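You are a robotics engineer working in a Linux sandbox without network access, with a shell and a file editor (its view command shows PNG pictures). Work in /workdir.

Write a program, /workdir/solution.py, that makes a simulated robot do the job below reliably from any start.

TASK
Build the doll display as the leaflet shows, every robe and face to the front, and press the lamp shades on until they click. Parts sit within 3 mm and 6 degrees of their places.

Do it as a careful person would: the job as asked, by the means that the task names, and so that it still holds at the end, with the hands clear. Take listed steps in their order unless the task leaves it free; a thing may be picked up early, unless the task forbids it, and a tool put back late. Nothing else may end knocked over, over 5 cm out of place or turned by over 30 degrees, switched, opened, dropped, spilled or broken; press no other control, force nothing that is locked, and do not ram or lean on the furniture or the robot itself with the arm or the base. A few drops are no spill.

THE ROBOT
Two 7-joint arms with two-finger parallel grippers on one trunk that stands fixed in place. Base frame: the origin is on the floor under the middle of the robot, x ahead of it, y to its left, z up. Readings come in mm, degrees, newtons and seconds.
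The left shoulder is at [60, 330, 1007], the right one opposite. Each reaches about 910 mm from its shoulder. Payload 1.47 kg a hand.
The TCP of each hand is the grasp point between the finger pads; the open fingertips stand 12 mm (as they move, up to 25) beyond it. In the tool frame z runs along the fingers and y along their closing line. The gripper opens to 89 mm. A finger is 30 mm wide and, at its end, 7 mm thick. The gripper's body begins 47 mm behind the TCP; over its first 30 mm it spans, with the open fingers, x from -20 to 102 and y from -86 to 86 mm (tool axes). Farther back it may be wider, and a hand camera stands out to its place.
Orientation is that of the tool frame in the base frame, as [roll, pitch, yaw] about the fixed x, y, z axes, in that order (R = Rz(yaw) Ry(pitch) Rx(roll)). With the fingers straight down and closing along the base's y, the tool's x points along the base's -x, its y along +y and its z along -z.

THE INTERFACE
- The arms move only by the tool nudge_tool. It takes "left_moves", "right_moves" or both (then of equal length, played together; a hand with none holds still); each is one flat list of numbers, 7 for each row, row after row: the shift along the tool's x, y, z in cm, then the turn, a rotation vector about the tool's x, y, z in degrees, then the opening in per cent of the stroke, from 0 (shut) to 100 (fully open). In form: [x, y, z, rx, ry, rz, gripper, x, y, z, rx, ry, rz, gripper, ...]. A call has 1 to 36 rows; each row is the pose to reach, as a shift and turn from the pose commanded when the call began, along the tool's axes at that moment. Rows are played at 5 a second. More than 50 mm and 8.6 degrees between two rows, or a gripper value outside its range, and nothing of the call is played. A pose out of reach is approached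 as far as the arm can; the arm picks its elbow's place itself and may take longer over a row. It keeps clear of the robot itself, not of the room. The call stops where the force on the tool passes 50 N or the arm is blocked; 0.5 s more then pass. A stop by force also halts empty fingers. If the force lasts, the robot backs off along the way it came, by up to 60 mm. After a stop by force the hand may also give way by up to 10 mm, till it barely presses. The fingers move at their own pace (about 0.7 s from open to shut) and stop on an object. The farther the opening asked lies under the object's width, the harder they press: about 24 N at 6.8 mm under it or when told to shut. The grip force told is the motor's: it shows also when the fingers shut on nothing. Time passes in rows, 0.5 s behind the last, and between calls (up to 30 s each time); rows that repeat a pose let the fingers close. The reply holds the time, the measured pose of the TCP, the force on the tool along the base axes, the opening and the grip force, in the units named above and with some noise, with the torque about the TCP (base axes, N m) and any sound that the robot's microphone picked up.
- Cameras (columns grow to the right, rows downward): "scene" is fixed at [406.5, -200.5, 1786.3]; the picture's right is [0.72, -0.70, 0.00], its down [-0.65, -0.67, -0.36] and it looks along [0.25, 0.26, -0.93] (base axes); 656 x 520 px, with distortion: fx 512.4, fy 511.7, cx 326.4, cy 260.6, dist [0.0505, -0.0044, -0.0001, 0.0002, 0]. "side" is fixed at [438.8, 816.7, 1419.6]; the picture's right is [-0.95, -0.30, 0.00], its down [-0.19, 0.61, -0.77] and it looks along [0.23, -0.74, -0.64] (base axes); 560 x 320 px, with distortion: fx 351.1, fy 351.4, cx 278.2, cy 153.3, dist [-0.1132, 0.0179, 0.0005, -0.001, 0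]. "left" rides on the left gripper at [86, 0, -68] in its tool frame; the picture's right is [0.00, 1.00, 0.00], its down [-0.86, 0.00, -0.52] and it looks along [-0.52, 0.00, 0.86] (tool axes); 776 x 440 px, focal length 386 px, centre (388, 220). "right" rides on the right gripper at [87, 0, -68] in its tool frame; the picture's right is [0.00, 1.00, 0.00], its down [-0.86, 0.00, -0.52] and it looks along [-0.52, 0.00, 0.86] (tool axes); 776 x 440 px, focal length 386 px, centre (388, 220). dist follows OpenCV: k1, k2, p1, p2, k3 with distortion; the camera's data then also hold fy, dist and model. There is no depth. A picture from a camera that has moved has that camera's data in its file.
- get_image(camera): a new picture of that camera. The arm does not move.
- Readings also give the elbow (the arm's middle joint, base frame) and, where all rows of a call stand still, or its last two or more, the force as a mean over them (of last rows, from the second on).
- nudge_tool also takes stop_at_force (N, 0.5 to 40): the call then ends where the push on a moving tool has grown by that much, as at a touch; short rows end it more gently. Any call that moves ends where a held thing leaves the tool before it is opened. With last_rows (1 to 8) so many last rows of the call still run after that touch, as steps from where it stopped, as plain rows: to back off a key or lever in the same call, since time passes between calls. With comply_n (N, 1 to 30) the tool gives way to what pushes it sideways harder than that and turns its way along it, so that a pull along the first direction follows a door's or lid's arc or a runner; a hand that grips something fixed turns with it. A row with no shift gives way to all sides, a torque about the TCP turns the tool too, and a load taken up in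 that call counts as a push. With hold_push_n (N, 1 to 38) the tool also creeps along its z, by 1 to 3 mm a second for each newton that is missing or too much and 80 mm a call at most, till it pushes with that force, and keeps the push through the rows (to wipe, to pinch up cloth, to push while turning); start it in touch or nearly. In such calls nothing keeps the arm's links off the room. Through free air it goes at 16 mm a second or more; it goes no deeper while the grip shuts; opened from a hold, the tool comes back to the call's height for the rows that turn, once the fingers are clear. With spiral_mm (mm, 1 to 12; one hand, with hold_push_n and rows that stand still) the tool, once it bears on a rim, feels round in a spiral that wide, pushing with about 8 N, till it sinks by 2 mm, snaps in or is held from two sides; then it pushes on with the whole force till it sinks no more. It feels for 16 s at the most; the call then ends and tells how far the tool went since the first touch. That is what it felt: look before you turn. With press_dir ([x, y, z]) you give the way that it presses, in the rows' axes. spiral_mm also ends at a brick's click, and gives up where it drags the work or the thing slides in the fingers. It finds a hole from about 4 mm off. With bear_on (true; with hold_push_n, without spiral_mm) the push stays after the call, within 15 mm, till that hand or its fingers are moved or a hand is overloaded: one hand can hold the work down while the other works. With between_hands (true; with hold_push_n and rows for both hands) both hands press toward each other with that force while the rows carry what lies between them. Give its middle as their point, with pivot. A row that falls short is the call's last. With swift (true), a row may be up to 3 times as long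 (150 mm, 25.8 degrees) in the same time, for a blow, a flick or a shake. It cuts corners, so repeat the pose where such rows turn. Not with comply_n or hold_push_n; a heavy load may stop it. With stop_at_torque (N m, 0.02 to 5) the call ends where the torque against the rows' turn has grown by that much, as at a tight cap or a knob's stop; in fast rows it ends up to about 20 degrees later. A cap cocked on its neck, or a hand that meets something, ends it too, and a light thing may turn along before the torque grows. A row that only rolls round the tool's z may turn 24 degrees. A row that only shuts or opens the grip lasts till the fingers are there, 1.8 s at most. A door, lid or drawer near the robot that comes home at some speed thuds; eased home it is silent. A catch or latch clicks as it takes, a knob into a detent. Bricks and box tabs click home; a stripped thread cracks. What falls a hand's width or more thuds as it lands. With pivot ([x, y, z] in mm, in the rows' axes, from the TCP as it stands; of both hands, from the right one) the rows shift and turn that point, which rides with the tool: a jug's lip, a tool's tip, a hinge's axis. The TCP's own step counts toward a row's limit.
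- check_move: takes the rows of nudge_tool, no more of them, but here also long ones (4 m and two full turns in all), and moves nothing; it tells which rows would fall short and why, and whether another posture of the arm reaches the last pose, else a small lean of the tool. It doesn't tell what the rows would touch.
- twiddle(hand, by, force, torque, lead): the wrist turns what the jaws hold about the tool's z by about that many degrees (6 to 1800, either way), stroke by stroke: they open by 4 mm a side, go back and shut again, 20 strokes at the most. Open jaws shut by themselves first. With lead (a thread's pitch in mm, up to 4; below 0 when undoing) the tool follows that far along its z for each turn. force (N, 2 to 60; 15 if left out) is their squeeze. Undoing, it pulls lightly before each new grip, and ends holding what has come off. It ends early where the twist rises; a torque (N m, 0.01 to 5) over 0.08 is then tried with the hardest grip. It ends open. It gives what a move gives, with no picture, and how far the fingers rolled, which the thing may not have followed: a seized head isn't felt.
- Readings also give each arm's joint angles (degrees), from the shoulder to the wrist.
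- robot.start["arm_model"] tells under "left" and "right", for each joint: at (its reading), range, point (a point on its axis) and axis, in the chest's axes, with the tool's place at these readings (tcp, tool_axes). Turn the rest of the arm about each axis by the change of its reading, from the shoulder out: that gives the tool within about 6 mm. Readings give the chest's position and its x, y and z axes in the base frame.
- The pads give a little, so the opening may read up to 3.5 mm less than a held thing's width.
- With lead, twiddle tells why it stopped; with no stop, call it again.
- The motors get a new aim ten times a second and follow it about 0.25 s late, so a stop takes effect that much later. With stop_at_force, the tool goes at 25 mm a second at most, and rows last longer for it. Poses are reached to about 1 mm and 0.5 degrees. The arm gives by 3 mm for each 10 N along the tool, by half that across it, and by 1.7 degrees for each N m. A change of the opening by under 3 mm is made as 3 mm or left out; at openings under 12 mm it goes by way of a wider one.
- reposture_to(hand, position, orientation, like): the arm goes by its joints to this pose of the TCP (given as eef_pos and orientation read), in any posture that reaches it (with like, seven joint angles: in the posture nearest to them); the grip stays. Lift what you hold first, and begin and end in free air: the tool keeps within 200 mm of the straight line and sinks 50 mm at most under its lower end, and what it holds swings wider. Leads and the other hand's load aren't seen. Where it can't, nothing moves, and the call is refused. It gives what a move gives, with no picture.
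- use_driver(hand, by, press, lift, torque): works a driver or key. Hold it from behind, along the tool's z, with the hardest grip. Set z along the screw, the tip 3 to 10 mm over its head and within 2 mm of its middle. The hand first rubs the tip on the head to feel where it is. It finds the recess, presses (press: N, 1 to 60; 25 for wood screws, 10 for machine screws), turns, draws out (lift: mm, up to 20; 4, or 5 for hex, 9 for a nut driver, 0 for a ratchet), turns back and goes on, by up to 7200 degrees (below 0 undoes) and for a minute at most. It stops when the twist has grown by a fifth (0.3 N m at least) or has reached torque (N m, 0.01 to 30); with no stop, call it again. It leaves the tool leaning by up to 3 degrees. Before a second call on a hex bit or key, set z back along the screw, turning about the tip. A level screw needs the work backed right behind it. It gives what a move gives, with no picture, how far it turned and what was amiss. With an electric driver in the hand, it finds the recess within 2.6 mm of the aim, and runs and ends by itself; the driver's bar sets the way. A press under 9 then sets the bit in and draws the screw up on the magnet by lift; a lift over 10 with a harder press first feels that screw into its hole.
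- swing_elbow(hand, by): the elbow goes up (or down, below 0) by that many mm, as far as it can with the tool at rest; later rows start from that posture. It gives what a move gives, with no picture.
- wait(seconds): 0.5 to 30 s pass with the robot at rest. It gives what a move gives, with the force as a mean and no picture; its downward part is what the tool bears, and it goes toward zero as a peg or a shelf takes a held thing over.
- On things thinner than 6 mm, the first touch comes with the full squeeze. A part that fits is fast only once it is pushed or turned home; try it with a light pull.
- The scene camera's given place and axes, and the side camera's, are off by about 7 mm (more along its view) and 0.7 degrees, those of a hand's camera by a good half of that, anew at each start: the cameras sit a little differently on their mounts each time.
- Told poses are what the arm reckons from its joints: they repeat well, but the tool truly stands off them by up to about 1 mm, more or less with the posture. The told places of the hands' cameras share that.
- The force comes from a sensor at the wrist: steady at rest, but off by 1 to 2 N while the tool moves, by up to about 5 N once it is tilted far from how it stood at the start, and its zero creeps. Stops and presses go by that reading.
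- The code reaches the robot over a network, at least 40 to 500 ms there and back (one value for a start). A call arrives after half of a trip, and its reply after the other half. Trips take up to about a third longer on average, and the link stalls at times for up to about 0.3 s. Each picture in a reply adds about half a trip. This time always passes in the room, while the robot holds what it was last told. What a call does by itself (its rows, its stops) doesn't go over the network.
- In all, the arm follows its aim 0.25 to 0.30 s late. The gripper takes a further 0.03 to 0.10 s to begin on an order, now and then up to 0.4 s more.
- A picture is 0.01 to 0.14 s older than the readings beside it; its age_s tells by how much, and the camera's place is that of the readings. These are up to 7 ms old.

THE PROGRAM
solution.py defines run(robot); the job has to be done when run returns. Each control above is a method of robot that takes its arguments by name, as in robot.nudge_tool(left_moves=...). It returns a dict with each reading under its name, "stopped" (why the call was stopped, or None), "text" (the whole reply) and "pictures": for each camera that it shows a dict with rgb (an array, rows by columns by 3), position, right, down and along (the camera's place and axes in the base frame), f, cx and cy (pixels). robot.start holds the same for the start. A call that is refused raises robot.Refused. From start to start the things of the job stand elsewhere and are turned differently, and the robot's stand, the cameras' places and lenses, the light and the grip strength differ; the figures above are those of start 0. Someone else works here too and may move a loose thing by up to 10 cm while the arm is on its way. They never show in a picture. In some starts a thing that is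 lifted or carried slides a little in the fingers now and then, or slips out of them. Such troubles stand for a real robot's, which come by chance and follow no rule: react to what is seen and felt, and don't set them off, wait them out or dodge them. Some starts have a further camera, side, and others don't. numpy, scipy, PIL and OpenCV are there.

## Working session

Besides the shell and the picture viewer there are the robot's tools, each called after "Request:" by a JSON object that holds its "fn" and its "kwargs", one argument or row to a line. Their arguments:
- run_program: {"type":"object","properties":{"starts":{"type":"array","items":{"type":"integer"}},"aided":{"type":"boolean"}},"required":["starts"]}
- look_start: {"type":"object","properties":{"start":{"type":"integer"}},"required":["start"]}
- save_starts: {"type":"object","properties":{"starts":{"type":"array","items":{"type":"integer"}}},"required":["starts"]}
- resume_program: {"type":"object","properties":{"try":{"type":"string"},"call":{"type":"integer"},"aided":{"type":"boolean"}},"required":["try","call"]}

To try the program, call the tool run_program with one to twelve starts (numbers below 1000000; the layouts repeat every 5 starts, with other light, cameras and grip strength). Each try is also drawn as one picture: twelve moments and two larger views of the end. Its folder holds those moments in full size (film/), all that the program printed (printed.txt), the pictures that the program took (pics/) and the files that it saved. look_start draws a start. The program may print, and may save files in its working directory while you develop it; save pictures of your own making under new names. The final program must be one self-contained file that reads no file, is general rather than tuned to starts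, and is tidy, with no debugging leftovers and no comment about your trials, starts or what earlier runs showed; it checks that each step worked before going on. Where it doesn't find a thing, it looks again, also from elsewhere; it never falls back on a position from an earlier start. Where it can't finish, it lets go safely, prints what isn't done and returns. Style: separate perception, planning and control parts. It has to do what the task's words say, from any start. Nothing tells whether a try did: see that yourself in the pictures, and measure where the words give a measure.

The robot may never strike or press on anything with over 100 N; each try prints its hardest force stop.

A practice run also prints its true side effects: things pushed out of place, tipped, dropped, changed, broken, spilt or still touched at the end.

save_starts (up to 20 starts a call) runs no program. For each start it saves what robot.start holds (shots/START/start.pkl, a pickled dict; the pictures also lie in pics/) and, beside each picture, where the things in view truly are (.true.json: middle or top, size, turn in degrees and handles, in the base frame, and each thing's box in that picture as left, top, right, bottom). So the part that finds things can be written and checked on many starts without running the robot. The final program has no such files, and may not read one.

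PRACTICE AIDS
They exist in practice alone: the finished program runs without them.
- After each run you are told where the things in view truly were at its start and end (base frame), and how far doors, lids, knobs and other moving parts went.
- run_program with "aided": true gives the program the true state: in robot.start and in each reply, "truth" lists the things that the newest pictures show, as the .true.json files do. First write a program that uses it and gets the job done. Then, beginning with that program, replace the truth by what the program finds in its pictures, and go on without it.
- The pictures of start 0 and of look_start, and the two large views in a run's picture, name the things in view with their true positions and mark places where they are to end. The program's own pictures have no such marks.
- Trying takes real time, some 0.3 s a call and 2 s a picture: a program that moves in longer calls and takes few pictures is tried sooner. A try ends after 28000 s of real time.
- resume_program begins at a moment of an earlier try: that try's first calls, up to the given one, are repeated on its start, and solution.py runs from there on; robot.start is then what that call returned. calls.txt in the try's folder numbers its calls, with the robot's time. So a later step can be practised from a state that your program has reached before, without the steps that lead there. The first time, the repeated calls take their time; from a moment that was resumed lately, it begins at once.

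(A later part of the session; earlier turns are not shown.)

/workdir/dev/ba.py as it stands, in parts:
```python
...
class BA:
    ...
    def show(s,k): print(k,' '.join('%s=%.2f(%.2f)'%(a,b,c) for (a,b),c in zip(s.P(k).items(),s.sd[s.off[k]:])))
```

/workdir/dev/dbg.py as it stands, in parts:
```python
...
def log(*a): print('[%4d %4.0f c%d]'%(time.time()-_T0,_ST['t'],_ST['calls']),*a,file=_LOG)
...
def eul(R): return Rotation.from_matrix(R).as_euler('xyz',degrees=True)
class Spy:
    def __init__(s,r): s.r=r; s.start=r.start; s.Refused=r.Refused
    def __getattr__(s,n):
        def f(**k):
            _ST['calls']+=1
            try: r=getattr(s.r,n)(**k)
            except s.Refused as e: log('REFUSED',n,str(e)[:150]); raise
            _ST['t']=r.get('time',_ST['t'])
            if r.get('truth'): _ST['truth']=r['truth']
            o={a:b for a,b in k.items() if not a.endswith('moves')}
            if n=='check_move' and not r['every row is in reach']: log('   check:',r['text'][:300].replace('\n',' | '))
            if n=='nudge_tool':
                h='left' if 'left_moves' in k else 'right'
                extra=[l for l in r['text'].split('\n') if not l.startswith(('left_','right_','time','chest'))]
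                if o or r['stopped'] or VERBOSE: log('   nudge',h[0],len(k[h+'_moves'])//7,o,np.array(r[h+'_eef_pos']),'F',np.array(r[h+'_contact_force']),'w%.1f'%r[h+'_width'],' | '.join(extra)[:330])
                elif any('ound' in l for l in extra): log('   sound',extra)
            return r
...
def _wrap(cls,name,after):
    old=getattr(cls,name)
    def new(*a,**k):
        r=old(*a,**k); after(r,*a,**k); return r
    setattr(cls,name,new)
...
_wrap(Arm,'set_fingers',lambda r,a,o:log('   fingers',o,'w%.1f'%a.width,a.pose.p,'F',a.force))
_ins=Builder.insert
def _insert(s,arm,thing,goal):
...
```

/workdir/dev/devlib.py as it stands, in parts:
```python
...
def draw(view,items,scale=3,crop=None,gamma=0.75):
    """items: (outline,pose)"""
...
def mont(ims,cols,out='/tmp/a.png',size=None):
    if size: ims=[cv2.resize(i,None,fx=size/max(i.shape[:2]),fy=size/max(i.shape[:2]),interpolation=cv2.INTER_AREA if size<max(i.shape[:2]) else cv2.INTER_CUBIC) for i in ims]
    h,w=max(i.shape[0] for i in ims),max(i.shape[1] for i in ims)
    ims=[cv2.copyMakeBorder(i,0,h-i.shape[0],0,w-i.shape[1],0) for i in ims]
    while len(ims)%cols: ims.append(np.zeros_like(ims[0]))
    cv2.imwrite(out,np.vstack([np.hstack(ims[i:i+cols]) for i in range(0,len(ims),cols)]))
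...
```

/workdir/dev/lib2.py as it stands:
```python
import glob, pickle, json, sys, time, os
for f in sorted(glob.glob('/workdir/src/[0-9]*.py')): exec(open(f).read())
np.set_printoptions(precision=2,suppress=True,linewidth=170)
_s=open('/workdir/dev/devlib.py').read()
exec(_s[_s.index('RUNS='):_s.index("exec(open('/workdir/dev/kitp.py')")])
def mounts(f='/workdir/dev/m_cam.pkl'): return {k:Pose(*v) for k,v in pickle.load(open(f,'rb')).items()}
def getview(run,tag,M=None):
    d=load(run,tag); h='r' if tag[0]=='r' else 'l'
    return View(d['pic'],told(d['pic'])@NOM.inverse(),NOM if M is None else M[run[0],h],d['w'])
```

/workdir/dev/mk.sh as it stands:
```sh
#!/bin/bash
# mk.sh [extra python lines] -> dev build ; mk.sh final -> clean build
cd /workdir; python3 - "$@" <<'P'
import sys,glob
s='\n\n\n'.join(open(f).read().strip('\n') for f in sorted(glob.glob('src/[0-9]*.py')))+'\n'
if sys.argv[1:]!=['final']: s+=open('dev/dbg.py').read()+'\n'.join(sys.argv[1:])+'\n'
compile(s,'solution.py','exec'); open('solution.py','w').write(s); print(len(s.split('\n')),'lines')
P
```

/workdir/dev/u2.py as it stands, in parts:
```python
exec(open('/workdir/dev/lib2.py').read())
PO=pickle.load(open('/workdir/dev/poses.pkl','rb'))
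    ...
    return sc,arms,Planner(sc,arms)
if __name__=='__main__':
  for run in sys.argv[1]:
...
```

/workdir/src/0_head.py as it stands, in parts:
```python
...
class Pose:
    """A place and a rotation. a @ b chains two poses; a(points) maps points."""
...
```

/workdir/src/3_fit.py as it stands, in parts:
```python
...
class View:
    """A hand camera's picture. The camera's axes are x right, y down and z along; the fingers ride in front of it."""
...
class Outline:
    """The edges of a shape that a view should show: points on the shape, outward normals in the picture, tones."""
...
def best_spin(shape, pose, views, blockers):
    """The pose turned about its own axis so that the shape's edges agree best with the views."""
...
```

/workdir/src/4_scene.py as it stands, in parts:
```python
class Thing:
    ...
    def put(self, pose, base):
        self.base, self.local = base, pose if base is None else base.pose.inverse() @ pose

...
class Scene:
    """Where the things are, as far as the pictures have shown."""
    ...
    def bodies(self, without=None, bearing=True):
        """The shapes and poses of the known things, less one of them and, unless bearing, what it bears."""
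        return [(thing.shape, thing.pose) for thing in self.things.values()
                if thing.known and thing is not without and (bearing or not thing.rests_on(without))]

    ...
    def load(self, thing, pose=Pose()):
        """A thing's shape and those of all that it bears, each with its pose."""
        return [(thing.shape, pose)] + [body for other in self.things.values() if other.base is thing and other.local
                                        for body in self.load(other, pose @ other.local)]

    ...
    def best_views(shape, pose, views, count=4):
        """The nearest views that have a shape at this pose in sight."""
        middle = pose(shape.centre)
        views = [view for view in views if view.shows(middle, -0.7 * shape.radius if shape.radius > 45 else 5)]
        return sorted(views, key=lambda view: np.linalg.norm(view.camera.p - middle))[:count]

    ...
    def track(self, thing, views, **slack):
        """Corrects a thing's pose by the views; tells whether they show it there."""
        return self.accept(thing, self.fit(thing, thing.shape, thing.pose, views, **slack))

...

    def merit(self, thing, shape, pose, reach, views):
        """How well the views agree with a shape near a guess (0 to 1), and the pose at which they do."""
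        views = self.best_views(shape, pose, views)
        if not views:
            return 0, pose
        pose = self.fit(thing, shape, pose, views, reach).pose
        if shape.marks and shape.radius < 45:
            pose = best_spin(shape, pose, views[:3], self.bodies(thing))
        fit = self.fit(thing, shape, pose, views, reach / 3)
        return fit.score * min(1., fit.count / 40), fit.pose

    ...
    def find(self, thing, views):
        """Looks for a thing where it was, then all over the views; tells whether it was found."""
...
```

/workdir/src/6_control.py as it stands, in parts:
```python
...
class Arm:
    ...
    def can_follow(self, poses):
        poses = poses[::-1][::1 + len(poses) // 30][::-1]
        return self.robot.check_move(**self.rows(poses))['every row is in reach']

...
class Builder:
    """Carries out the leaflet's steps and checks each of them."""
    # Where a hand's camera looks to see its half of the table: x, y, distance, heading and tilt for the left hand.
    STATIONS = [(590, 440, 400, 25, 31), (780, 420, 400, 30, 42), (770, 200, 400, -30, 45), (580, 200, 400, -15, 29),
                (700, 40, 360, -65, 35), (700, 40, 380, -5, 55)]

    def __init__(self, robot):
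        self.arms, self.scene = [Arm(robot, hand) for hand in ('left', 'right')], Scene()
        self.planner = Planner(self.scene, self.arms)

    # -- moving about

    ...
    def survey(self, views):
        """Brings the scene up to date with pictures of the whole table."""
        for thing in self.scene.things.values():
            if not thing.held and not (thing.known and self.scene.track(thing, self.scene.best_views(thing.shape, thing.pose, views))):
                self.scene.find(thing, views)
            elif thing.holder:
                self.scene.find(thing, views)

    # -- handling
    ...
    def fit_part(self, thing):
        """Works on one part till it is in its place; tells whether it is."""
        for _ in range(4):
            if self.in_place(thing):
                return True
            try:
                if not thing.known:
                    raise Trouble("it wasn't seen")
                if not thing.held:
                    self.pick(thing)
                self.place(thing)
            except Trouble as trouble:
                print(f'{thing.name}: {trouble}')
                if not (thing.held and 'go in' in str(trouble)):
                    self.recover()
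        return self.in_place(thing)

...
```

Request:
{"fn": "run_program", "kwargs": {
  "starts": [1]
}}

```text
start 1: the program ran to its end; ended at 16 s after 10 calls; force stops 0; side effects: none; picture: runs/009_start1/film.png
truly, at the start (base frame, mm): black dais middle [729.0, 48.0, 755.0], turned -88.0 degrees; red step middle [563.0, 41.0, 765.0], turned -97.0 degrees; gold screen leaf middle [702.0, 354.0, 823.0], turned 4.0 degrees; gold screen leaf middle [705.0, 309.0, 823.0], turned 4.0 degrees; gold screen leaf middle [709.0, 256.0, 823.0], turned 4.0 degrees; blue doll body middle [822.0, -155.0, 763.0], turned -72.0 degrees; tall-hatted doll head middle [694.0, -243.0, 779.0], turned -94.0 degrees; purple doll body middle [614.0, -245.0, 763.0], turned -119.0 degrees; crowned doll head middle [691.0, -187.0, 773.0], turned -76.0 degrees; pink doll body middle [814.0, -265.0, 760.0], turned -77.0 degrees; bare doll head middle [748.0, -268.0, 771.0], turned -103.0 degrees; yellow doll body middle [558.0, -162.0, 760.0], turned -117.0 degrees; bare doll head middle [741.0, -156.0, 771.0], turned -67.0 degrees; green doll body middle [624.0, -327.0, 760.0], turned -97.0 degrees; bare doll head middle [745.0, -212.0, 771.0], turned -85.0 degrees; black lamp stem middle [568.0, 281.0, 785.0], turned -109.0 degrees
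truly, at the end (base frame, mm): black dais middle [729.0, 48.0, 755.0], turned -88.0 degrees; red step middle [563.0, 41.0, 765.0], turned -97.0 degrees; gold screen leaf middle [702.0, 354.0, 823.0], turned 4.0 degrees; gold screen leaf middle [705.0, 309.0, 823.0], turned 4.0 degrees; gold screen leaf middle [709.0, 256.0, 823.0], turned 4.0 degrees; blue doll body middle [822.0, -155.0, 763.0], turned -72.0 degrees; tall-hatted doll head middle [694.0, -243.0, 779.0], turned -94.0 degrees; purple doll body middle [614.0, -245.0, 763.0], turned -119.0 degrees; crowned doll head middle [691.0, -187.0, 773.0], turned -76.0 degrees; pink doll body middle [814.0, -265.0, 760.0], turned -77.0 degrees; bare doll head middle [748.0, -268.0, 771.0], turned -103.0 degrees; yellow doll body middle [558.0, -162.0, 760.0], turned -117.0 degrees; bare doll head middle [741.0, -156.0, 771.0], turned -67.0 degrees; green doll body middle [624.0, -327.0, 760.0], turned -97.0 degrees; bare doll head middle [745.0, -212.0, 771.0], turned -85.0 degrees; black lamp stem middle [568.0, 281.0, 785.0], turned -109.0 degrees
Traceback (most recent call last):
  File "solution.py", line 1491, in run
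    try: b.build()
         ~~~~~~~^^
  File "solution.py", line 1408, in build
    self.survey([view for arm in self.arms for view in self.calibrate(arm)])
                                                       ~~~~~~~~~~~~~~^^^^^
  File "solution.py", line 1262, in calibrate
    views = self.tour(arm)
  File "solution.py", line 1255, in tour
    self.travel(arm, arm.aimed(np.array([x, y * arm.side, TABLE]), distance, heading * arm.side, tilt))
    ~~~~~~~~~~~^^^^^^^^^^^^^^^^^^^^^^^^^^^^^^^^^^^^^^^^^^^^^^^^^^^^^^^^^^^^^^^^^^^^^^^^^^^^^^^^^^^^^^^^
  File "solution.py", line 1245, in travel
    raise Trouble('the hand found no way')
<run_path>.Trouble: the hand found no way
```

```bash
cd /workdir; wc -l src/*; cat runs/009_start1/log.txt | head -20; cat runs/009_start1/calls.txt
```

```text
   77 src/0_head.py
  130 src/1_solids.py
  207 src/2_kit.py
  332 src/3_fit.py
  139 src/4_scene.py
  227 src/5_plan.py
  301 src/6_control.py
 1413 total
[   8    9 c4]   look 1 l [ 553.7  425.8 1036.9] (25,31) w88.8
[  10   12 c7]   look 2 l [ 696.7  374.7 1024.5] (30,42) w88.8
[  10   12 c8]    check: every row is in reach
[  13   16 c10]    check: every row is in reach
[  13   16 c10] PRINT Traceback (most recent call last):
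  File "solution.py", line 1491, in run
    try: b.build()
         ~~~~~~~^^
  File "solution.py", line 1408, in build
    self.survey([view for arm in self.arms for view in self.calibrate(arm)])
                                                       ~~~~~~~~~~~~~~^^^^^
  File "solution.py", line 1262, in calibrate
    views = self.tour(arm)
  File "solution.py", line 1255, in tour
    self.travel(arm, arm.aimed(np.array([x, y * arm.side, TABLE]), distance, heading * arm.side, tilt))
    ~~~~~~~~~~~^^^^^^^^^^^^^^^^^^^^^^^^^^^^^^^^^^^^^^^^^^^^^^^^^^^^^^^^^^^^^^^^^^^^^^^^^^^^^^^^^^^^^^^^
  File "solution.py", line 1245, in travel
    raise Trouble('the hand found no way')
<run_path>.Trouble: the hand found no way

1 3.7 s reposture_to
2 8.1 s reposture_to
3 8.9 s nudge_tool
4 9.1 s get_image
5 10.9 s reposture_to
6 11.8 s nudge_tool
7 12.0 s get_image
8 12.3 s check_move
9 15.7 s reposture_to
10 15.9 s check_move
```

```bash
cd /workdir; sed -i "s/return self.robot.check_move(\*\*self.rows(poses))\['every row is in reach'\]/return 'every row is in reach' in self.robot.check_move(**self.rows(poses))['text']/" src/6_control.py; sed -i "s/not r\['every row is in reach'\]/'every row is in reach' not in r['text']/" dev/dbg.py; dev/mk.sh "ONLY=['step','blue','purple','hatted','crowned']"
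```

```text
1495 lines
```

Request:
{"fn": "run_program", "kwargs": {
  "starts": [1]
}}

```text
start 1: the program ran to its end; ended at 103 s after 53 calls; force stops 0; side effects: none; picture: runs/010_start1/film.png
truly, at the start (base frame, mm): black dais middle [729.0, 48.0, 755.0], turned -88.0 degrees; red step middle [563.0, 41.0, 765.0], turned -97.0 degrees; gold screen leaf middle [702.0, 354.0, 823.0], turned 4.0 degrees; gold screen leaf middle [705.0, 309.0, 823.0], turned 4.0 degrees; gold screen leaf middle [709.0, 256.0, 823.0], turned 4.0 degrees; blue doll body middle [822.0, -155.0, 763.0], turned -72.0 degrees; tall-hatted doll head middle [694.0, -243.0, 779.0], turned -94.0 degrees; purple doll body middle [614.0, -245.0, 763.0], turned -119.0 degrees; crowned doll head middle [691.0, -187.0, 773.0], turned -76.0 degrees; pink doll body middle [814.0, -265.0, 760.0], turned -77.0 degrees; bare doll head middle [748.0, -268.0, 771.0], turned -103.0 degrees; yellow doll body middle [558.0, -162.0, 760.0], turned -117.0 degrees; bare doll head middle [741.0, -156.0, 771.0], turned -67.0 degrees; green doll body middle [624.0, -327.0, 760.0], turned -97.0 degrees; bare doll head middle [745.0, -212.0, 771.0], turned -85.0 degrees; black lamp stem middle [568.0, 281.0, 785.0], turned -109.0 degrees
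truly, at the end (base frame, mm): black dais middle [729.0, 48.0, 755.0], turned -88.0 degrees; red step middle [563.0, 41.0, 765.0], turned -97.0 degrees; gold screen leaf middle [702.0, 354.0, 823.0], turned 4.0 degrees; gold screen leaf middle [705.0, 309.0, 823.0], turned 4.0 degrees; gold screen leaf middle [709.0, 256.0, 823.0], turned 4.0 degrees; blue doll body middle [822.0, -155.0, 763.0], turned -72.0 degrees; tall-hatted doll head middle [694.0, -243.0, 779.0], turned -94.0 degrees; purple doll body middle [614.0, -245.0, 763.0], turned -119.0 degrees; crowned doll head middle [691.0, -187.0, 773.0], turned -76.0 degrees; pink doll body middle [814.0, -265.0, 760.0], turned -77.0 degrees; bare doll head middle [748.0, -268.0, 771.0], turned -103.0 degrees; yellow doll body middle [558.0, -162.0, 760.0], turned -117.0 degrees; bare doll head middle [741.0, -156.0, 771.0], turned -67.0 degrees; green doll body middle [624.0, -327.0, 760.0], turned -97.0 degrees; bare doll head middle [745.0, -212.0, 771.0], turned -85.0 degrees; black lamp stem middle [568.0, 281.0, 785.0], turned -109.0 degrees
Traceback (most recent call last):
  File "solution.py", line 1491, in run
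    try: b.build()
         ~~~~~~~^^
  File "solution.py", line 1410, in build
    if not self.fit_part(thing):
           ~~~~~~~~~~~~~^^^^^^^
  File "solution.py", line 1486, in _fit_part
    log('=====',thing.name); return _fp(s,thing)
                                    ~~~^^^^^^^^^
  File "solution.py", line 1399, in fit_part
    self.pick(thing)
    ~~~~~~~~~^^^^^^^
  File "solution.py", line 1305, in pick
    self.scene.respin(thing, views)
    ^^^^^^^^^^^^^^^^^
AttributeError: 'Scene' object has no attribute 'respin'
```

```bash
cd /workdir; cut -c1-260 runs/010_start1/log.txt | grep -v "find .* True" | head -150
```

```text
[   5    9 c4]   look 1 l [ 554.1  425.8 1036.8] (25,31) w88.8
[   7   13 c7]   look 2 l [ 696.2  375.1 1023.8] (30,42) w88.8
[  11   18 c11]   look 3 l [ 677.1  254.7 1018.8] (-30,45) w88.8
[  13   22 c14]   look 4 l [ 552.6  209.9 1038.3] (-15,29) w88.8
[  15   25 c17]   look 5 l [677.3  93.  993.2] (-65,35) w88.8
[  19   32 c22]   look 6 l [551.4  55.7 976.6] (-5,55) w88.8
[  27   42 c29]   look 7 r [ 555.1 -421.2 1038.1] (-25,31) w88.8
[  29   45 c32]   look 8 r [ 698.6 -370.4 1024.6] (-30,42) w88.8
[  32   50 c36]   look 9 r [ 673.1 -254.7 1019.3] (30,45) w88.8
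[  34   54 c39]   look 10 r [ 551.8 -205.4 1038.4] (15,29) w88.8
[  36   57 c42]   look 11 r [674.3 -90.3 994. ] (65,35) w88.8
[  39   62 c46]   look 12 r [553.  -51.9 977.8] (5,55) w88.8
[  40   62 c46]   fit dais  [5, 11, 6, 12] OK 0.87/1103 d [ 0.3 -0.2 -0.6] [ 0.1 -0.1 -0. ] at [728.4  49.2 740.5] [-0.   0.1  2.5]
[  53   62 c46]   fit hatted head  [9, 10, 8, 12] OK 0.93/166 d [-0.4  0.2 -0.1] [ 0.4  0.9 -3.1] at [ 693.  -241.9  748.1] [0.2 0.7 0.1]
[  54   62 c46]   fit crowned head  [11, 9, 12, 10] OK 0.87/186 d [-0.5 -0.3  0.4] [-0.2  0.9  9.3] at [ 689.7 -186.5  748.4] [-0.5  0.8 12.6]
[  54   62 c46]   fit right stem  [4, 6, 1] OK 0.90/90 d [-0.   0.2  0. ] [-0.2 -0.5  0.3] at [567.2 282.  748.5] [  0.   -0.5 161.1]
[  54   62 c46]   fit left stem  [6, 4, 1] OK 0.88/23 d [-0.2  0.  -0. ] [ 0.  -0.1 -0.1] at [548.7 229.  748.7] [  0.3  -0.2 160.8]
[  56   62 c46]   find left stem False
[  59   62 c46]   fit right leaf  [3, 2, 5, 4] OK 0.94/153 d [-0.1 -0.   1.2] [-0.  -0.1  0.2] at [707.9 261.7 745.4] [ 0.1 -2.9 94.3]
[  60   62 c46]   fit left leaf  [2, 3, 1, 4] OK 0.92/345 d [ 0.2  0.2 -0.2] [-0.1 -0.1 -0. ] at [701.7 351.4 743.7] [ 0.1  3.1 94.2]
[  60   62 c46]   fit middle leaf  [3, 2, 4, 1] OK 0.96/468 d [ 0.   0.2 -0. ] [-0.  -0.1  0.1] at [704.8 306.5 744.1] [ 0.1  3.1 94.3]
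[  67   62 c46]   fit left bare head  [11, 9, 12, 10] OK 0.95/147 d [-0.7 -0.5  0. ] [-0.3  1.3 14.3] at [ 739.8 -155.8  748.1] [-0.6  1.2 17.6]
[  67   62 c46]   fit middle bare head  [9, 11, 10, 8] OK 0.98/107 d [-0.6 -0.3 -0.3] [0.  1.2 1.3] at [ 743.1 -211.5  748. ] [-0.2  1.1  4.6]
[  68   62 c46]   fit right bare head  [9, 8, 10, 12] OK 0.94/147 d [-0.7  0.2 -0.3] [  0.1   1.4 -11.6] at [ 746.1 -266.9  748.2] [-0.1  1.1 -8.4]
[  72   62 c46] ===== step
[  72   62 c46]   plan step left (-97,45) (-88,45) dais [754.4  50.3 758.4] -177.5 grip [-0.  -4.1 32.4] [180. -45.  90.]
[  87  103 c53]   look 13 l [563.2  48.2 824.1] (-97,45) w67.0
[  87  103 c53] PRINT Traceback (most recent call last):
  File "solution.py", line 1491, in run
    try: b.build()
         ~~~~~~~^^
  File "solution.py", line 1410, in build
    if not self.fit_part(thing):
           ~~~~~~~~~~~~~^^^^^^^
  File "solution.py", line 1486, in _fit_part
    log('=====',thing.name); return _fp(s,thing)
                                    ~~~^^^^^^^^^
  File "solution.py", line 1399, in fit_part
    self.pick(thing)
    ~~~~~~~~~^^^^^^^
  File "solution.py", line 1305, in pick
    self.scene.respin(thing, views)
    ^^^^^^^^^^^^^^^^^
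AttributeError: 'Scene' object has no attribute 'respin'

[  87  103 c53] END
```

```bash
cd /workdir; python3 - <<'E'
s=open('src/4_scene.py').read()
s=s.replace('''    def merit(self''','''    def respin(self, thing, views):
        """Finds out anew which way a small thing faces."""
        if thing.shape.marks and thing.shape.radius < 45:
            thing.put(best_spin(thing.shape, thing.pose, views, self.bodies(thing)), thing.base)

    def merit(self''')
open('src/4_scene.py','w').write(s)
E
cat > dev/show.py <<'E'
# show.py run n[,n..] [scale] [cols]: views with the fits made on them ; n:name crops to that thing
exec(open('/workdir/dev/lib2.py').read())
def rundir(r): return sorted(glob.glob(f'/workdir/runs/{r}*'))[0]
def vload(run,n):
    d=pickle.load(open(f'{rundir(run)}/v{n:03d}.pkl','rb')); v=View(d['pic'],Pose(*d['tool']),Pose(*d['mount']),d['w']); v.d=d; return v
def fits(run):
    f=open(rundir(run)+'/fits.pkl','rb'); L=[]
    while True:
        try: L.append(pickle.load(f))
        except EOFError: return L
def scene_of(v):
    sc=Scene()
    for t in sc.things.values(): t.local=None; t.base=None
    for n,(p,R,b) in v.d['state'].items(): sc.things[n].put(Pose(p,R),None)
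    return sc
if __name__=='__main__':
    run=sys.argv[1]; F=fits(run); ims=[]; scale=float(sys.argv[3]) if len(sys.argv)>3 else 1; size=None
    for a in sys.argv[2].split(','):
        n,_,name=a.partition(':'); n=int(n); v=vload(run,n); sc=scene_of(v); it={}
        for nm,ns,p,R,s in F:
            if n in ns and name in nm and (nm not in it or ns[-1]==n): it[nm]=(Outline(sc.things[nm].shape,Pose(p,R),v,sc.bodies(sc.things[nm])),Pose(p,R))
        im=draw(v,list(it.values()),4 if name else scale,15 if name else None); size=size or (name and 500)
        cv2.putText(im,a,(5,25),0,.8,(0,255,255),2); ims.append(im)
    mont(ims,int(sys.argv[4]) if len(sys.argv)>4 else 2,size=size or None)
E
cd dev; python3 show.py 010 1,2,3,4,5,6,7,8,9,10,11,12 .67 3
```

```text
(no output)
```

View /tmp/a.png

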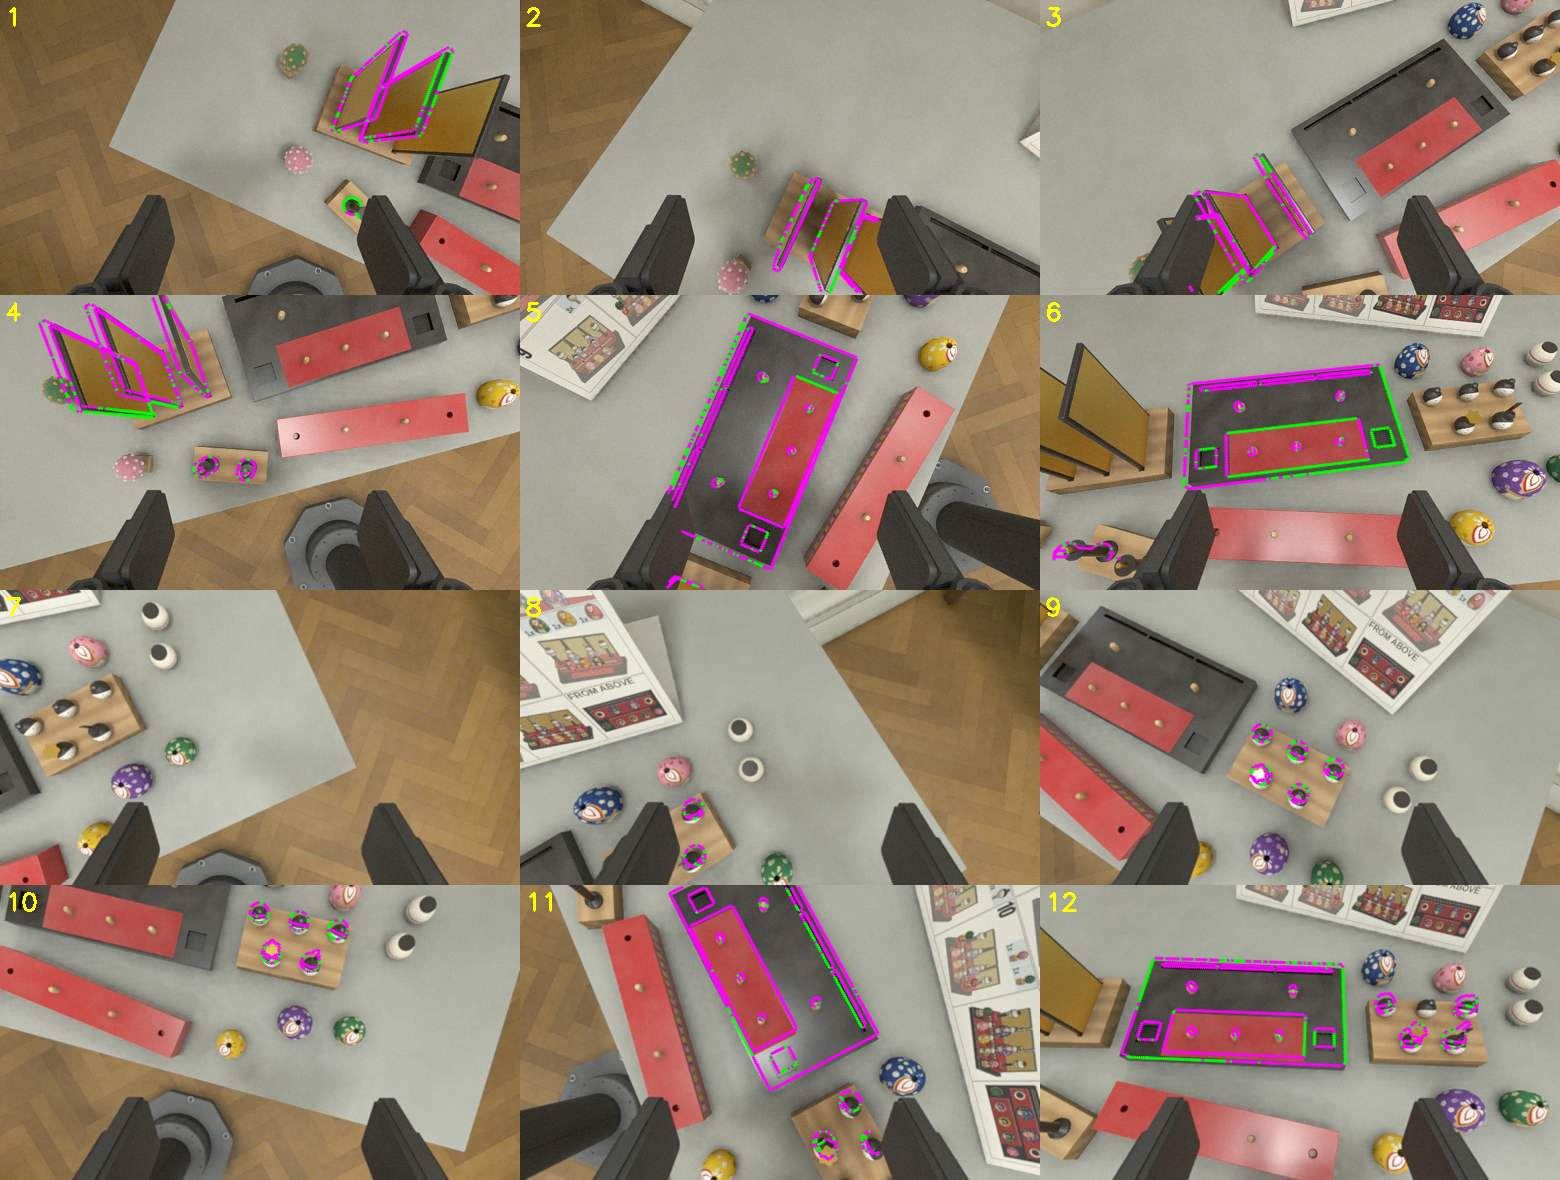

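```bash
cd /workdir; python3 - <<'E'
s=open('src/6_control.py').read()
a=s.index("    STATIONS = ["); b=s.index("    def __init__(self, robot):\n        self.arms")
s=s[:a]+'''    STATIONS = [(590, 400, 400, 0, 31), (760, 380, 400, 10, 45), (620, 280, 390, -10, 52), (560, 150, 400, -15, 31),
                (720, 40, 360, -65, 35), (740, 100, 380, 5, 55)]

'''+s[b:]
s=s.replace('''            if not thing.held and not (thing.known and self.scene.track(thing, self.scene.best_views(thing.shape, thing.pose, views))):
                self.scene.find(thing, views)
            elif thing.holder:
                self.scene.find(thing, views)
''','''            if not thing.held:
                self.scene.find(thing, views)
''')
open('src/6_control.py','w').write(s)
s=open('src/4_scene.py').read()
s=s.replace("fit.count / 40","fit.count / 30")
open('src/4_scene.py','w').write(s)
s=open('dev/dbg.py').read()
s=s.replace("_ins=Builder.insert","_wrap(Builder,'calibrate',lambda r,s,a:(pickle.dump((a.mount.p,a.mount.R),open('mount_%s.pkl'%a.hand,'wb')),log('  mount',a.mount.p,eul(a.mount.R))))\n_ins=Builder.insert")
open('dev/dbg.py','w').write(s)
s=open('dev/show.py').read()
s=s.replace("Pose(*d['mount'])","Pose(*pickle.load(open(f\"{rundir(run)}/mount_{d['hand']}.pkl\",'rb')))")
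open('dev/show.py','w').write(s)
E
dev/mk.sh "ONLY=['step','blue','purple','hatted','crowned']"
```

```text
1499 lines
```

Request:
{"fn": "run_program", "kwargs": {
  "starts": [1]
}}

```text
start 1: the program ran to its end; ended at 349 s after 228 calls; force stops 0; side effects: doll head0 is still touched; picture: runs/011_start1/film.png
truly, at the start (base frame, mm): black dais middle [729.0, 48.0, 755.0], turned -88.0 degrees; red step middle [563.0, 41.0, 765.0], turned -97.0 degrees; gold screen leaf middle [702.0, 354.0, 823.0], turned 4.0 degrees; gold screen leaf middle [705.0, 309.0, 823.0], turned 4.0 degrees; gold screen leaf middle [709.0, 256.0, 823.0], turned 4.0 degrees; blue doll body middle [822.0, -155.0, 763.0], turned -72.0 degrees; tall-hatted doll head middle [694.0, -243.0, 779.0], turned -94.0 degrees; purple doll body middle [614.0, -245.0, 763.0], turned -119.0 degrees; crowned doll head middle [691.0, -187.0, 773.0], turned -76.0 degrees; pink doll body middle [814.0, -265.0, 760.0], turned -77.0 degrees; bare doll head middle [748.0, -268.0, 771.0], turned -103.0 degrees; yellow doll body middle [558.0, -162.0, 760.0], turned -117.0 degrees; bare doll head middle [741.0, -156.0, 771.0], turned -67.0 degrees; green doll body middle [624.0, -327.0, 760.0], turned -97.0 degrees; bare doll head middle [745.0, -212.0, 771.0], turned -85.0 degrees; black lamp stem middle [568.0, 281.0, 785.0], turned -109.0 degrees
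truly, at the end (base frame, mm): black dais middle [727.0, 46.0, 755.0], turned -88.0 degrees; red step middle [752.0, 46.0, 785.0], turned -88.0 degrees; gold screen leaf middle [702.0, 354.0, 823.0], turned 4.0 degrees; gold screen leaf middle [705.0, 309.0, 823.0], turned 4.0 degrees; gold screen leaf middle [709.0, 256.0, 823.0], turned 4.0 degrees; blue doll body middle [757.0, 78.0, 831.0], turned -87.0 degrees; tall-hatted doll head middle [595.0, -87.0, 967.0], turned -114.0 degrees; purple doll body middle [753.0, 5.0, 823.0], turned -87.0 degrees; crowned doll head middle [691.0, -189.0, 773.0], turned -75.0 degrees; pink doll body middle [814.0, -265.0, 760.0], turned -77.0 degrees; bare doll head middle [749.0, -269.0, 771.0], turned -102.0 degrees; yellow doll body middle [558.0, -162.0, 760.0], turned -117.0 degrees; bare doll head middle [741.0, -158.0, 771.0], turned -66.0 degrees; green doll body middle [624.0, -327.0, 760.0], turned -97.0 degrees; bare doll head middle [744.0, -214.0, 771.0], turned -84.0 degrees; black lamp stem middle [568.0, 281.0, 785.0], turned -109.0 degrees
hatted head: it didn't go in
hatted head: it didn't go in
hatted head: the blue body isn't where it was
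ile "solution.py", line 1079, in transfer
    for places in filter(None, self.destinations(thing, terrain)):
                  ~~~~~~^^^^^^^^^^^^^^^^^^^^^^^^^^^^^^^^^^^^^^^^^
  File "solution.py", line 1051, in destinations
    turns, kind, home = np.abs(wrap(np.arange(SPINS), SPINS)), thing.kind, thing.home
                                                                           ^^^^^^^^^^
  File "solution.py", line 773, in home
    front = self.support.home.yaw if self.support.support else base.yaw
            ^^^^^^^^^^^^^^^^^
  File "solution.py", line 772, in home
    base = self.support.pose
           ^^^^^^^^^^^^^^^^^
  File "solution.py", line 767, in pose
    return self.local if self.base is None else self.base.pose @ self.local
                                                ~~~~~~~~~~~~~~~^~~~~~~~~~~~
TypeError: unsupported operand type(s) for @: 'NoneType' and 'NoneType'
```

```bash
cd /workdir; cut -c1-330 runs/011_start1/log.txt | grep -v "find .* True" | tail -n +13| head -90
```

```text
[  33   57 c45]   look 12 r [592.7 -86.6 977.8] (-5,55) w88.8
[  33   57 c45]   mount [ 87.8  -1.2 -61.9] [-30.8   0.1  89.6]
[  64   57 c45] ===== step
[  65   57 c45]   plan step left (-97,45) (-88,45) dais [754.4  50.5 758.3] 2.4 grip [ 0.   4.1 32.4] [-180.  -45.  -90.]
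[  79   98 c52]   look 13 l [563.7  47.8 823.7] (-97,45) w67.0
[  79   98 c52]   fit step  [13] OK 0.94/184 d [ 1.1 -0.2  0.5] [-0.1 -0.2  0.1] at [563.1  41.7 739.3] [-0.4  0.5 -7. ]
[  82  104 c56]    nudge l 11 {'stop_at_force': 3} [564.5  45.7 771. ] F [ 0.5 -0.2 -0.3] w67.0 left joints allow a turn about the tool's z of: [50.0, -310.0]
[  83  106 c57]    fingers 0 w55.9 [564.  46. 771.] F [0.  0.6 1. ]
[  85  107 c58]    nudge l 5 {'stop_at_force': 15} [564.4  46.4 790.4] F [ 0.6 -0.2 -2.1] w55.9 left joints allow a turn about the tool's z of: [50.0, -300.0]
[  85  107 c59]   look 14 l [565.4  47.2 790.3] (-97,46) w55.9
[  85  107 c59]   fit step held [14] OK 0.93/158 d [-0.  -1.1  0.6] [ 0.4 -0.2  0. ] at [564.4  41.9 759.1] [ 0.1  0.5 -7. ]
[  85  107 c59]   plan step left (-97,46) (-88,46) dais [754.4  50.5 758.3] 2.4 grip [ 0.1  5.4 31.1] [-180.   -45.6  -90.1]
[  88  111 c62]   look 15 l [752.6  96.7 823.4] (-88,45) w55.9
[  88  111 c62]   fit step held [15] OK 0.87/150 d [0.1 0.6 0.7] [-0.  -0.2  0. ] at [752.7  91.9 792.9] [0.1 0.  2.5]
[  88  111 c62]   fit dais  [15] OK 0.97/191 d [ 0.7 -0.1  1. ] [ 0.1  0.1 -0. ] at [729.2  49.3 741.3] [-0.   0.1  2.4]
[  88  111 c62]   plan step left (-88,45) (-88,46) dais [755.2  50.4 759.2] 2.4 grip [ 0.   4.9 30.5] [179.8 -45.6 -90. ]
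[  90  113 c65]   look 16 l [754.8  55.3 813.4] (-88,45) w55.9
[  90  113 c65]   fit step held [16] OK 0.92/160 d [0.1 0.  0.1] [ 0.1 -0.2 -0. ] at [755.1  50.5 783. ] [ 0.1 -0.2  2.5]
[  90  113 c65]   fit dais  [15, 16] OK 0.97/469 d [ 0.1  0.  -0. ] [ 0.1  0.1 -0. ] at [729.2  49.4 741.3] [0.  0.2 2.4]
[  91  113 c65]   plan step left (-88,45) (-88,46) dais [755.3  50.4 759.2] 2.4 grip [ 0.   4.9 30.4] [179.5 -45.6 -89.8]
[  91  113 c65]   insert step goal [755.1  55.3 789.5]
[  96  120 c70]    nudge l 11 {'stop_at_force': 4} [755.3  54.7 791.1] F [-0.4 -0.2  0. ] w55.9 left joints allow a turn about the tool's z of: [80.0, -280.0] | stopped in row 9 (left hand): the force on the tool changed by as much as was asked; the commanded pose now lies on the row's line, as far along as the tool got
[  96  120 c70]   inserted, tool-goal [ 0.2 -0.6  1.6] F [-0.4 -0.2  0. ]
[  97  122 c71]    fingers 67 w67.7 [755.2  54.7 791.1] F [ 0.5 -0.1 -0.2]
[  98  123 c73]   look 17 l [756.2  56.4 845.9] (-88,46) w67.7
[  98  123 c73]   fit dais  [17] OK 0.97/310 d [ 0.  -0.1 -0.3] [-0. -0. -0.] at [729.3  49.3 741. ] [-0.   0.2  2.3]
[  98  123 c73]   fit step  [17] OK 0.97/187 d [0.4 1.5 0.4] [ 0.3 -0.  -0. ] at [755.9  51.2 760.8] [ 0.2 -0.   2.4]
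[  98  123 c73]   MISFIT step [1.1 2.  0.2 0.1]
[  98  123 c73] ===== blue body
[  98  123 c73]   plan blue body right (10,45) (-7,45) step [754.1  93.1 800.1] 2.4 grip [-4.7  0.7 28.3] [180. -45.  -9.]
[ 104  134 c80]   look 18 r [ 817.3 -152.1  822. ] (10,45) w60.7
[ 104  134 c80]   fit blue body  [18] OK 0.81/182 d [ 0.2  0.8 -0.8] [0.2 0.4 6.5] at [ 822.1 -153.4  739.6] [-0.1  0.2 17.7]
[ 107  140 c84]    nudge r 11 {'stop_at_force': 3} [ 817.8 -154.3  768.2] F [ 0.  -0.4  0.3] w60.7 right joints allow a turn about the tool's z of: [220.0, -240.0]
[ 108  142 c85]    fingers 0 w50.3 [ 818.  -154.4  768.6] F [ 0.  -0.3  1.8]
[ 109  143 c86]    nudge r 5 {'stop_at_force': 15} [ 817.6 -154.   786.3] F [ 0.1 -0.1 -0.3] w50.3 right joints allow a turn about the tool's z of: [220.0, -240.0]
[ 110  143 c87]   look 19 r [ 817.4 -152.5  786.4] (8,45) w50.3
[ 110  143 c87]   fit blue body held [19] OK 0.78/182 d [ 0.8 -0.4  0.5] [-0.3 -0.2  1.2] at [ 822.2 -152.   757.8] [-0.5  0.1 19. ]
[ 110  143 c87]   plan blue body right (8,45) (-8,45) step [754.1  93.1 800.1] 2.4 grip [-4.8  0.8 28.5] [-179.9  -44.8  -10.6]
[ 114  148 c90]   look 20 r [708.7  98.5 853.1] (-8,45) w50.3
[ 114  148 c90]   fit blue body held [20] OK 0.81/188 d [-0.1 -0.1 -0.2] [-0.2  0.1  0. ] at [713.5  97.8 824.3] [-0.1 -0.   2.7]
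[ 114  148 c90]   fit step  [20] OK 0.82/190 d [-0.4 -1.5 -0.2] [-0.6 -0.2 -0. ] at [755.5  49.7 760.6] [-0.4 -0.2  2.4]
[ 114  148 c90]   plan blue body right (-8,45) (-8,45) step [753.7  92.  799.4] 2.4 grip [-4.8  0.9 28.8] [-179.7  -44.8  -10.8]
[ 117  151 c93]   look 21 r [749.4  93.9 851.3] (-8,44) w50.3
[ 117  151 c93]   fit blue body held [21] OK 0.81/189 d [0.  0.  0.1] [ 0.  -0.   0.2] at [753.9  93.3 822.6] [0.1 0.5 2.6]
[ 117  151 c93]   fit step  [20, 21] OK 0.79/292 d [ 0.3  0.3 -0.4] [-0.  -0.2  0. ] at [755.8  50.  760.2] [-0.4 -0.4  2.4]
[ 117  151 c93]   plan blue body right (-8,44) (-8,45) step [753.7  92.3 799. ] 2.4 grip [-4.8  0.9 28.7] [-179.7  -44.8  -11. ]
[ 117  151 c93]   insert blue body goal [748.9  93.  827.7]
[ 122  158 c98]    nudge r 12 {'stop_at_force': 4} [749.   92.9 837.5] F [ 0. -1.  0.] w50.3 right joints allow a turn about the tool's z of: [140.0, -250.0] | stopped in row 5 (right hand): the force on the tool changed by as much as was asked; the commanded pose now lies on the row's line, as far along as the tool got
[ 126  160 c99]    nudge r 5 {'hold_push_n': 10, 'spiral_mm': 3, 'press_dir': [-0.703394702810504, 0.003721720336591218, 0.7107897304096755]} [747.5  92.6 828.3] F [ 0.3 -0.8  0.5] w50.3 right joints allow a turn about the tool's z of: [140.0, -260.0] | the right tool went since the first touch: [-1.5, -0.1, -9.1] | stopped in r
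[ 126  160 c99]   inserted, tool-goal [-1.4 -0.4  0.6] F [ 0.3 -0.8  0.5]
[ 127  162 c100]    fingers 61 w61.0 [747.5  92.6 828.4] F [ 0.1 -0.3  0.1]
[ 128  164 c102]   look 22 r [747.7  94.5 881.1] (-8,45) w61.0
[ 128  164 c102]   fit step  [22] OK 0.78/148 d [-1.2  0.8 -0.8] [ 0.2  0.1 -0.1] at [754.6  50.8 759.5] [-0.3 -0.3  2.3]
[ 128  164 c102]   fit blue body  [22] OK 0.81/182 d [0.6 1.2 0.2] [ 0.1  0.6 -0.5] at [752.   93.7 799.2] [-0.   0.5  1.9]
[ 128  164 c102]   MISFIT blue body [ 1.   0.8  0.5 -0.4]
[ 128  164 c102] ===== purple body
[ 129  164 c102]   plan purple body right (-13,45) (20,45) step [756.1   9.  798.8] 2.3 grip [-4.5 -1.5 28.3] [180. -45.  18.]
[ 133  171 c108]   look 23 r [ 609.1 -241.1  822.2] (-13,45) w61.0
[ 133  171 c108]   fit purple body  [23] OK 0.77/170 d [ 1.4  0.5 -1.2] [-0.1  0.   9.1] at [ 614.3 -243.7  739.3] [ -0.1   0.1 -30.1]
[ 136  178 c112]    nudge r 11 {'stop_at_force': 3} [ 609.7 -241.4  767.9] F [ 0.3 -0.1  0. ] w61.0 right joints allow a turn about the tool's z of: [100.0, -360.0]
[ 137  179 c113]    fingers 0 w49.2 [ 609.6 -241.4  767.9] F [ 0.4 -0.2  0.1]
[ 138  181 c114]    nudge r 5 {'stop_at_force': 15} [ 609.9 -242.1  786.6] F [ 0.3 -0.3 -0.2] w49.2 right joints allow a turn about the tool's z of: [40.0, -360.0]
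[ 139  181 c115]   look 24 r [ 609.8 -240.3  786.5] (-12,45) w49.2
[ 139  181 c115]   fit purple body held [24] OK 0.77/174 d [0.7 0.9 0.8] [-0.2 -0.1 -0.3] at [ 615.2 -241.8  758.7] [ -0.4   0.  -30.3]
[ 139  181 c115]   plan purple body right (-12,45) (21,45) step [756.1   9.  798.8] 2.3 grip [-5.4 -1.6 27.8] [180.  -44.8  18.3]
[ 143  185 c118]   look 25 r [712.9  -7.3 850.2] (20,45) w49.2
[ 143  185 c118]   fit purple body held [25] OK 0.77/174 d [-0.1 -0.1  0.4] [-0.1  0.3  0.1] at [718.3  -5.5 822.9] [ 0.  -0.   2.2]
[ 143  185 c118]   fit step  [25] OK 0.89/178 d [-0.3  0.7 -0. ] [-0.1 -0.4  0.2] at [754.3  51.5 759.5] [-0.3 -0.7  2.6]
[ 143  185 c118]   plan purple body right (20,45) (21,45) step [755.7   9.8 798.8] 2.5 grip [-5.4 -1.6 27.3] [-180.   -45.1   18.2]
[ 145  187 c121]   look 26 r [750.5   7.1 849.1] (21,45) w49.2
[ 145  187 c121]   fit purple body held [26] OK 0.75/168 d [-0.1  0.1  0.2] [ 0.2  0.2 -0. ] at [755.6   9.  822. ] [0.1 0.4 2.3]
[ 145  187 c121]   fit step  [25, 26] OK 0.70/222 d [ 0.2 -0.5 -0.6] [0.4 0.5 0. ] at [754.5  51.1 758.9] [ 0.1 -0.2  2.6]
[ 145  187 c121]   plan purple body right (21,45) (21,45) step [756.2   9.1 797.9] 2.5 grip [-5.4 -1.7 27.1] [179.7 -45.2  18.4]
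[ 145  187 c121]   insert purple body goal [750.9   7.2 825. ]
[ 152  194 c126]    nudge r 10 {'stop_at_force': 4} [750.8   6.5 827.8] F [ 0.8 -1.3  0.4] w49.2 right joints allow a turn about the tool's z of: [220.0, -240.0] | stopped in row 7 (right hand): the force on the tool changed by as much as was asked; the commanded pose now lies on the row's line, as far along as the tool got
[ 178  212 c127]    nudge r 5 {'hold_push_n': 10, 'spiral_mm': 3, 'press_dir': [-0.7083398377245289, -0.007391734701942446, 0.7058328672925936]} [747.9   3.  827.2] F [ 2.2 -1.5  7.8] w49.2 right joints allow a turn about the tool's z of: [220.0, -240.0] | the right tool went since the first touch: [-3.0, -3.5, -0.5]
[ 178  212 c127]   inserted, tool-goal [-3.  -4.2  2.2] F [ 2.2 -1.5  7.8]
[ 180  214 c128]    fingers 61 w61.4 [747.8   3.1 827.2] F [ 0.4 -0.1 -0.1]
[ 182  215 c130]   look 27 r [745.7   3.5 873.8] (21,46) w61.4
[ 182  215 c130]   fit step  [27] OK 0.83/124 d [-2.2 -2.9  0.4] [-0.1 -0.  -0.7] at [752.3  48.1 759.2] [-0.1 -0.3  1.9]
[ 182  215 c130]   fit purple body  [27] OK 0.82/197 d [ 1.6  4.1 -0.6] [-0.6  1.9  0.5] at [752.6   6.4 800.1] [-0.4  0.7  2.6]
[ 182  215 c130]   MISFIT purple body [1.  1.7 0.8 0.5]
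[ 182  215 c130] ===== hatted head
[ 182  215 c130]   plan hatted head right (8,44) (11,45) blue body [750.4  90.8 830.6] 1.8 grip [-6.4 -1.  45.7] [180. -45.   9.]
[ 186  222 c136]   look 28 r [ 687.8 -241.9  847. ] (8,44) w35.5
[ 187  222 c136]   fit hatted head  [28] OK 0.94/74 d [-0.3  0.6  0.2] [-0.2  0.9 -2.7] at [ 692.7 -241.1  747.8] [ 0.2  1.7 -3.2]
[ 190  228 c140]    nudge r 10 {'stop_at_force': 3} [ 687.7 -241.7  792.9] F [0.  0.  0.2] w35.5 right joints allow a turn about the tool's z of: [310.0, -310.0]
[ 191  230 c141]    fingers 0 w24.8 [ 687.6 -240.9  793.9] F [-0.6  2.   1.2]
[ 193  232 c142]    nudge r 6 {'stop_at_force': 15} [ 688.7 -242.   816.5] F [ 0.  -0.2 -0.4] w24.8 right joints allow a turn about the tool's z of: [310.0, -310.0]
[ 194  232 c143]   look 29 r [ 688.6 -240.3  816.5] (6,43) w24.8
```

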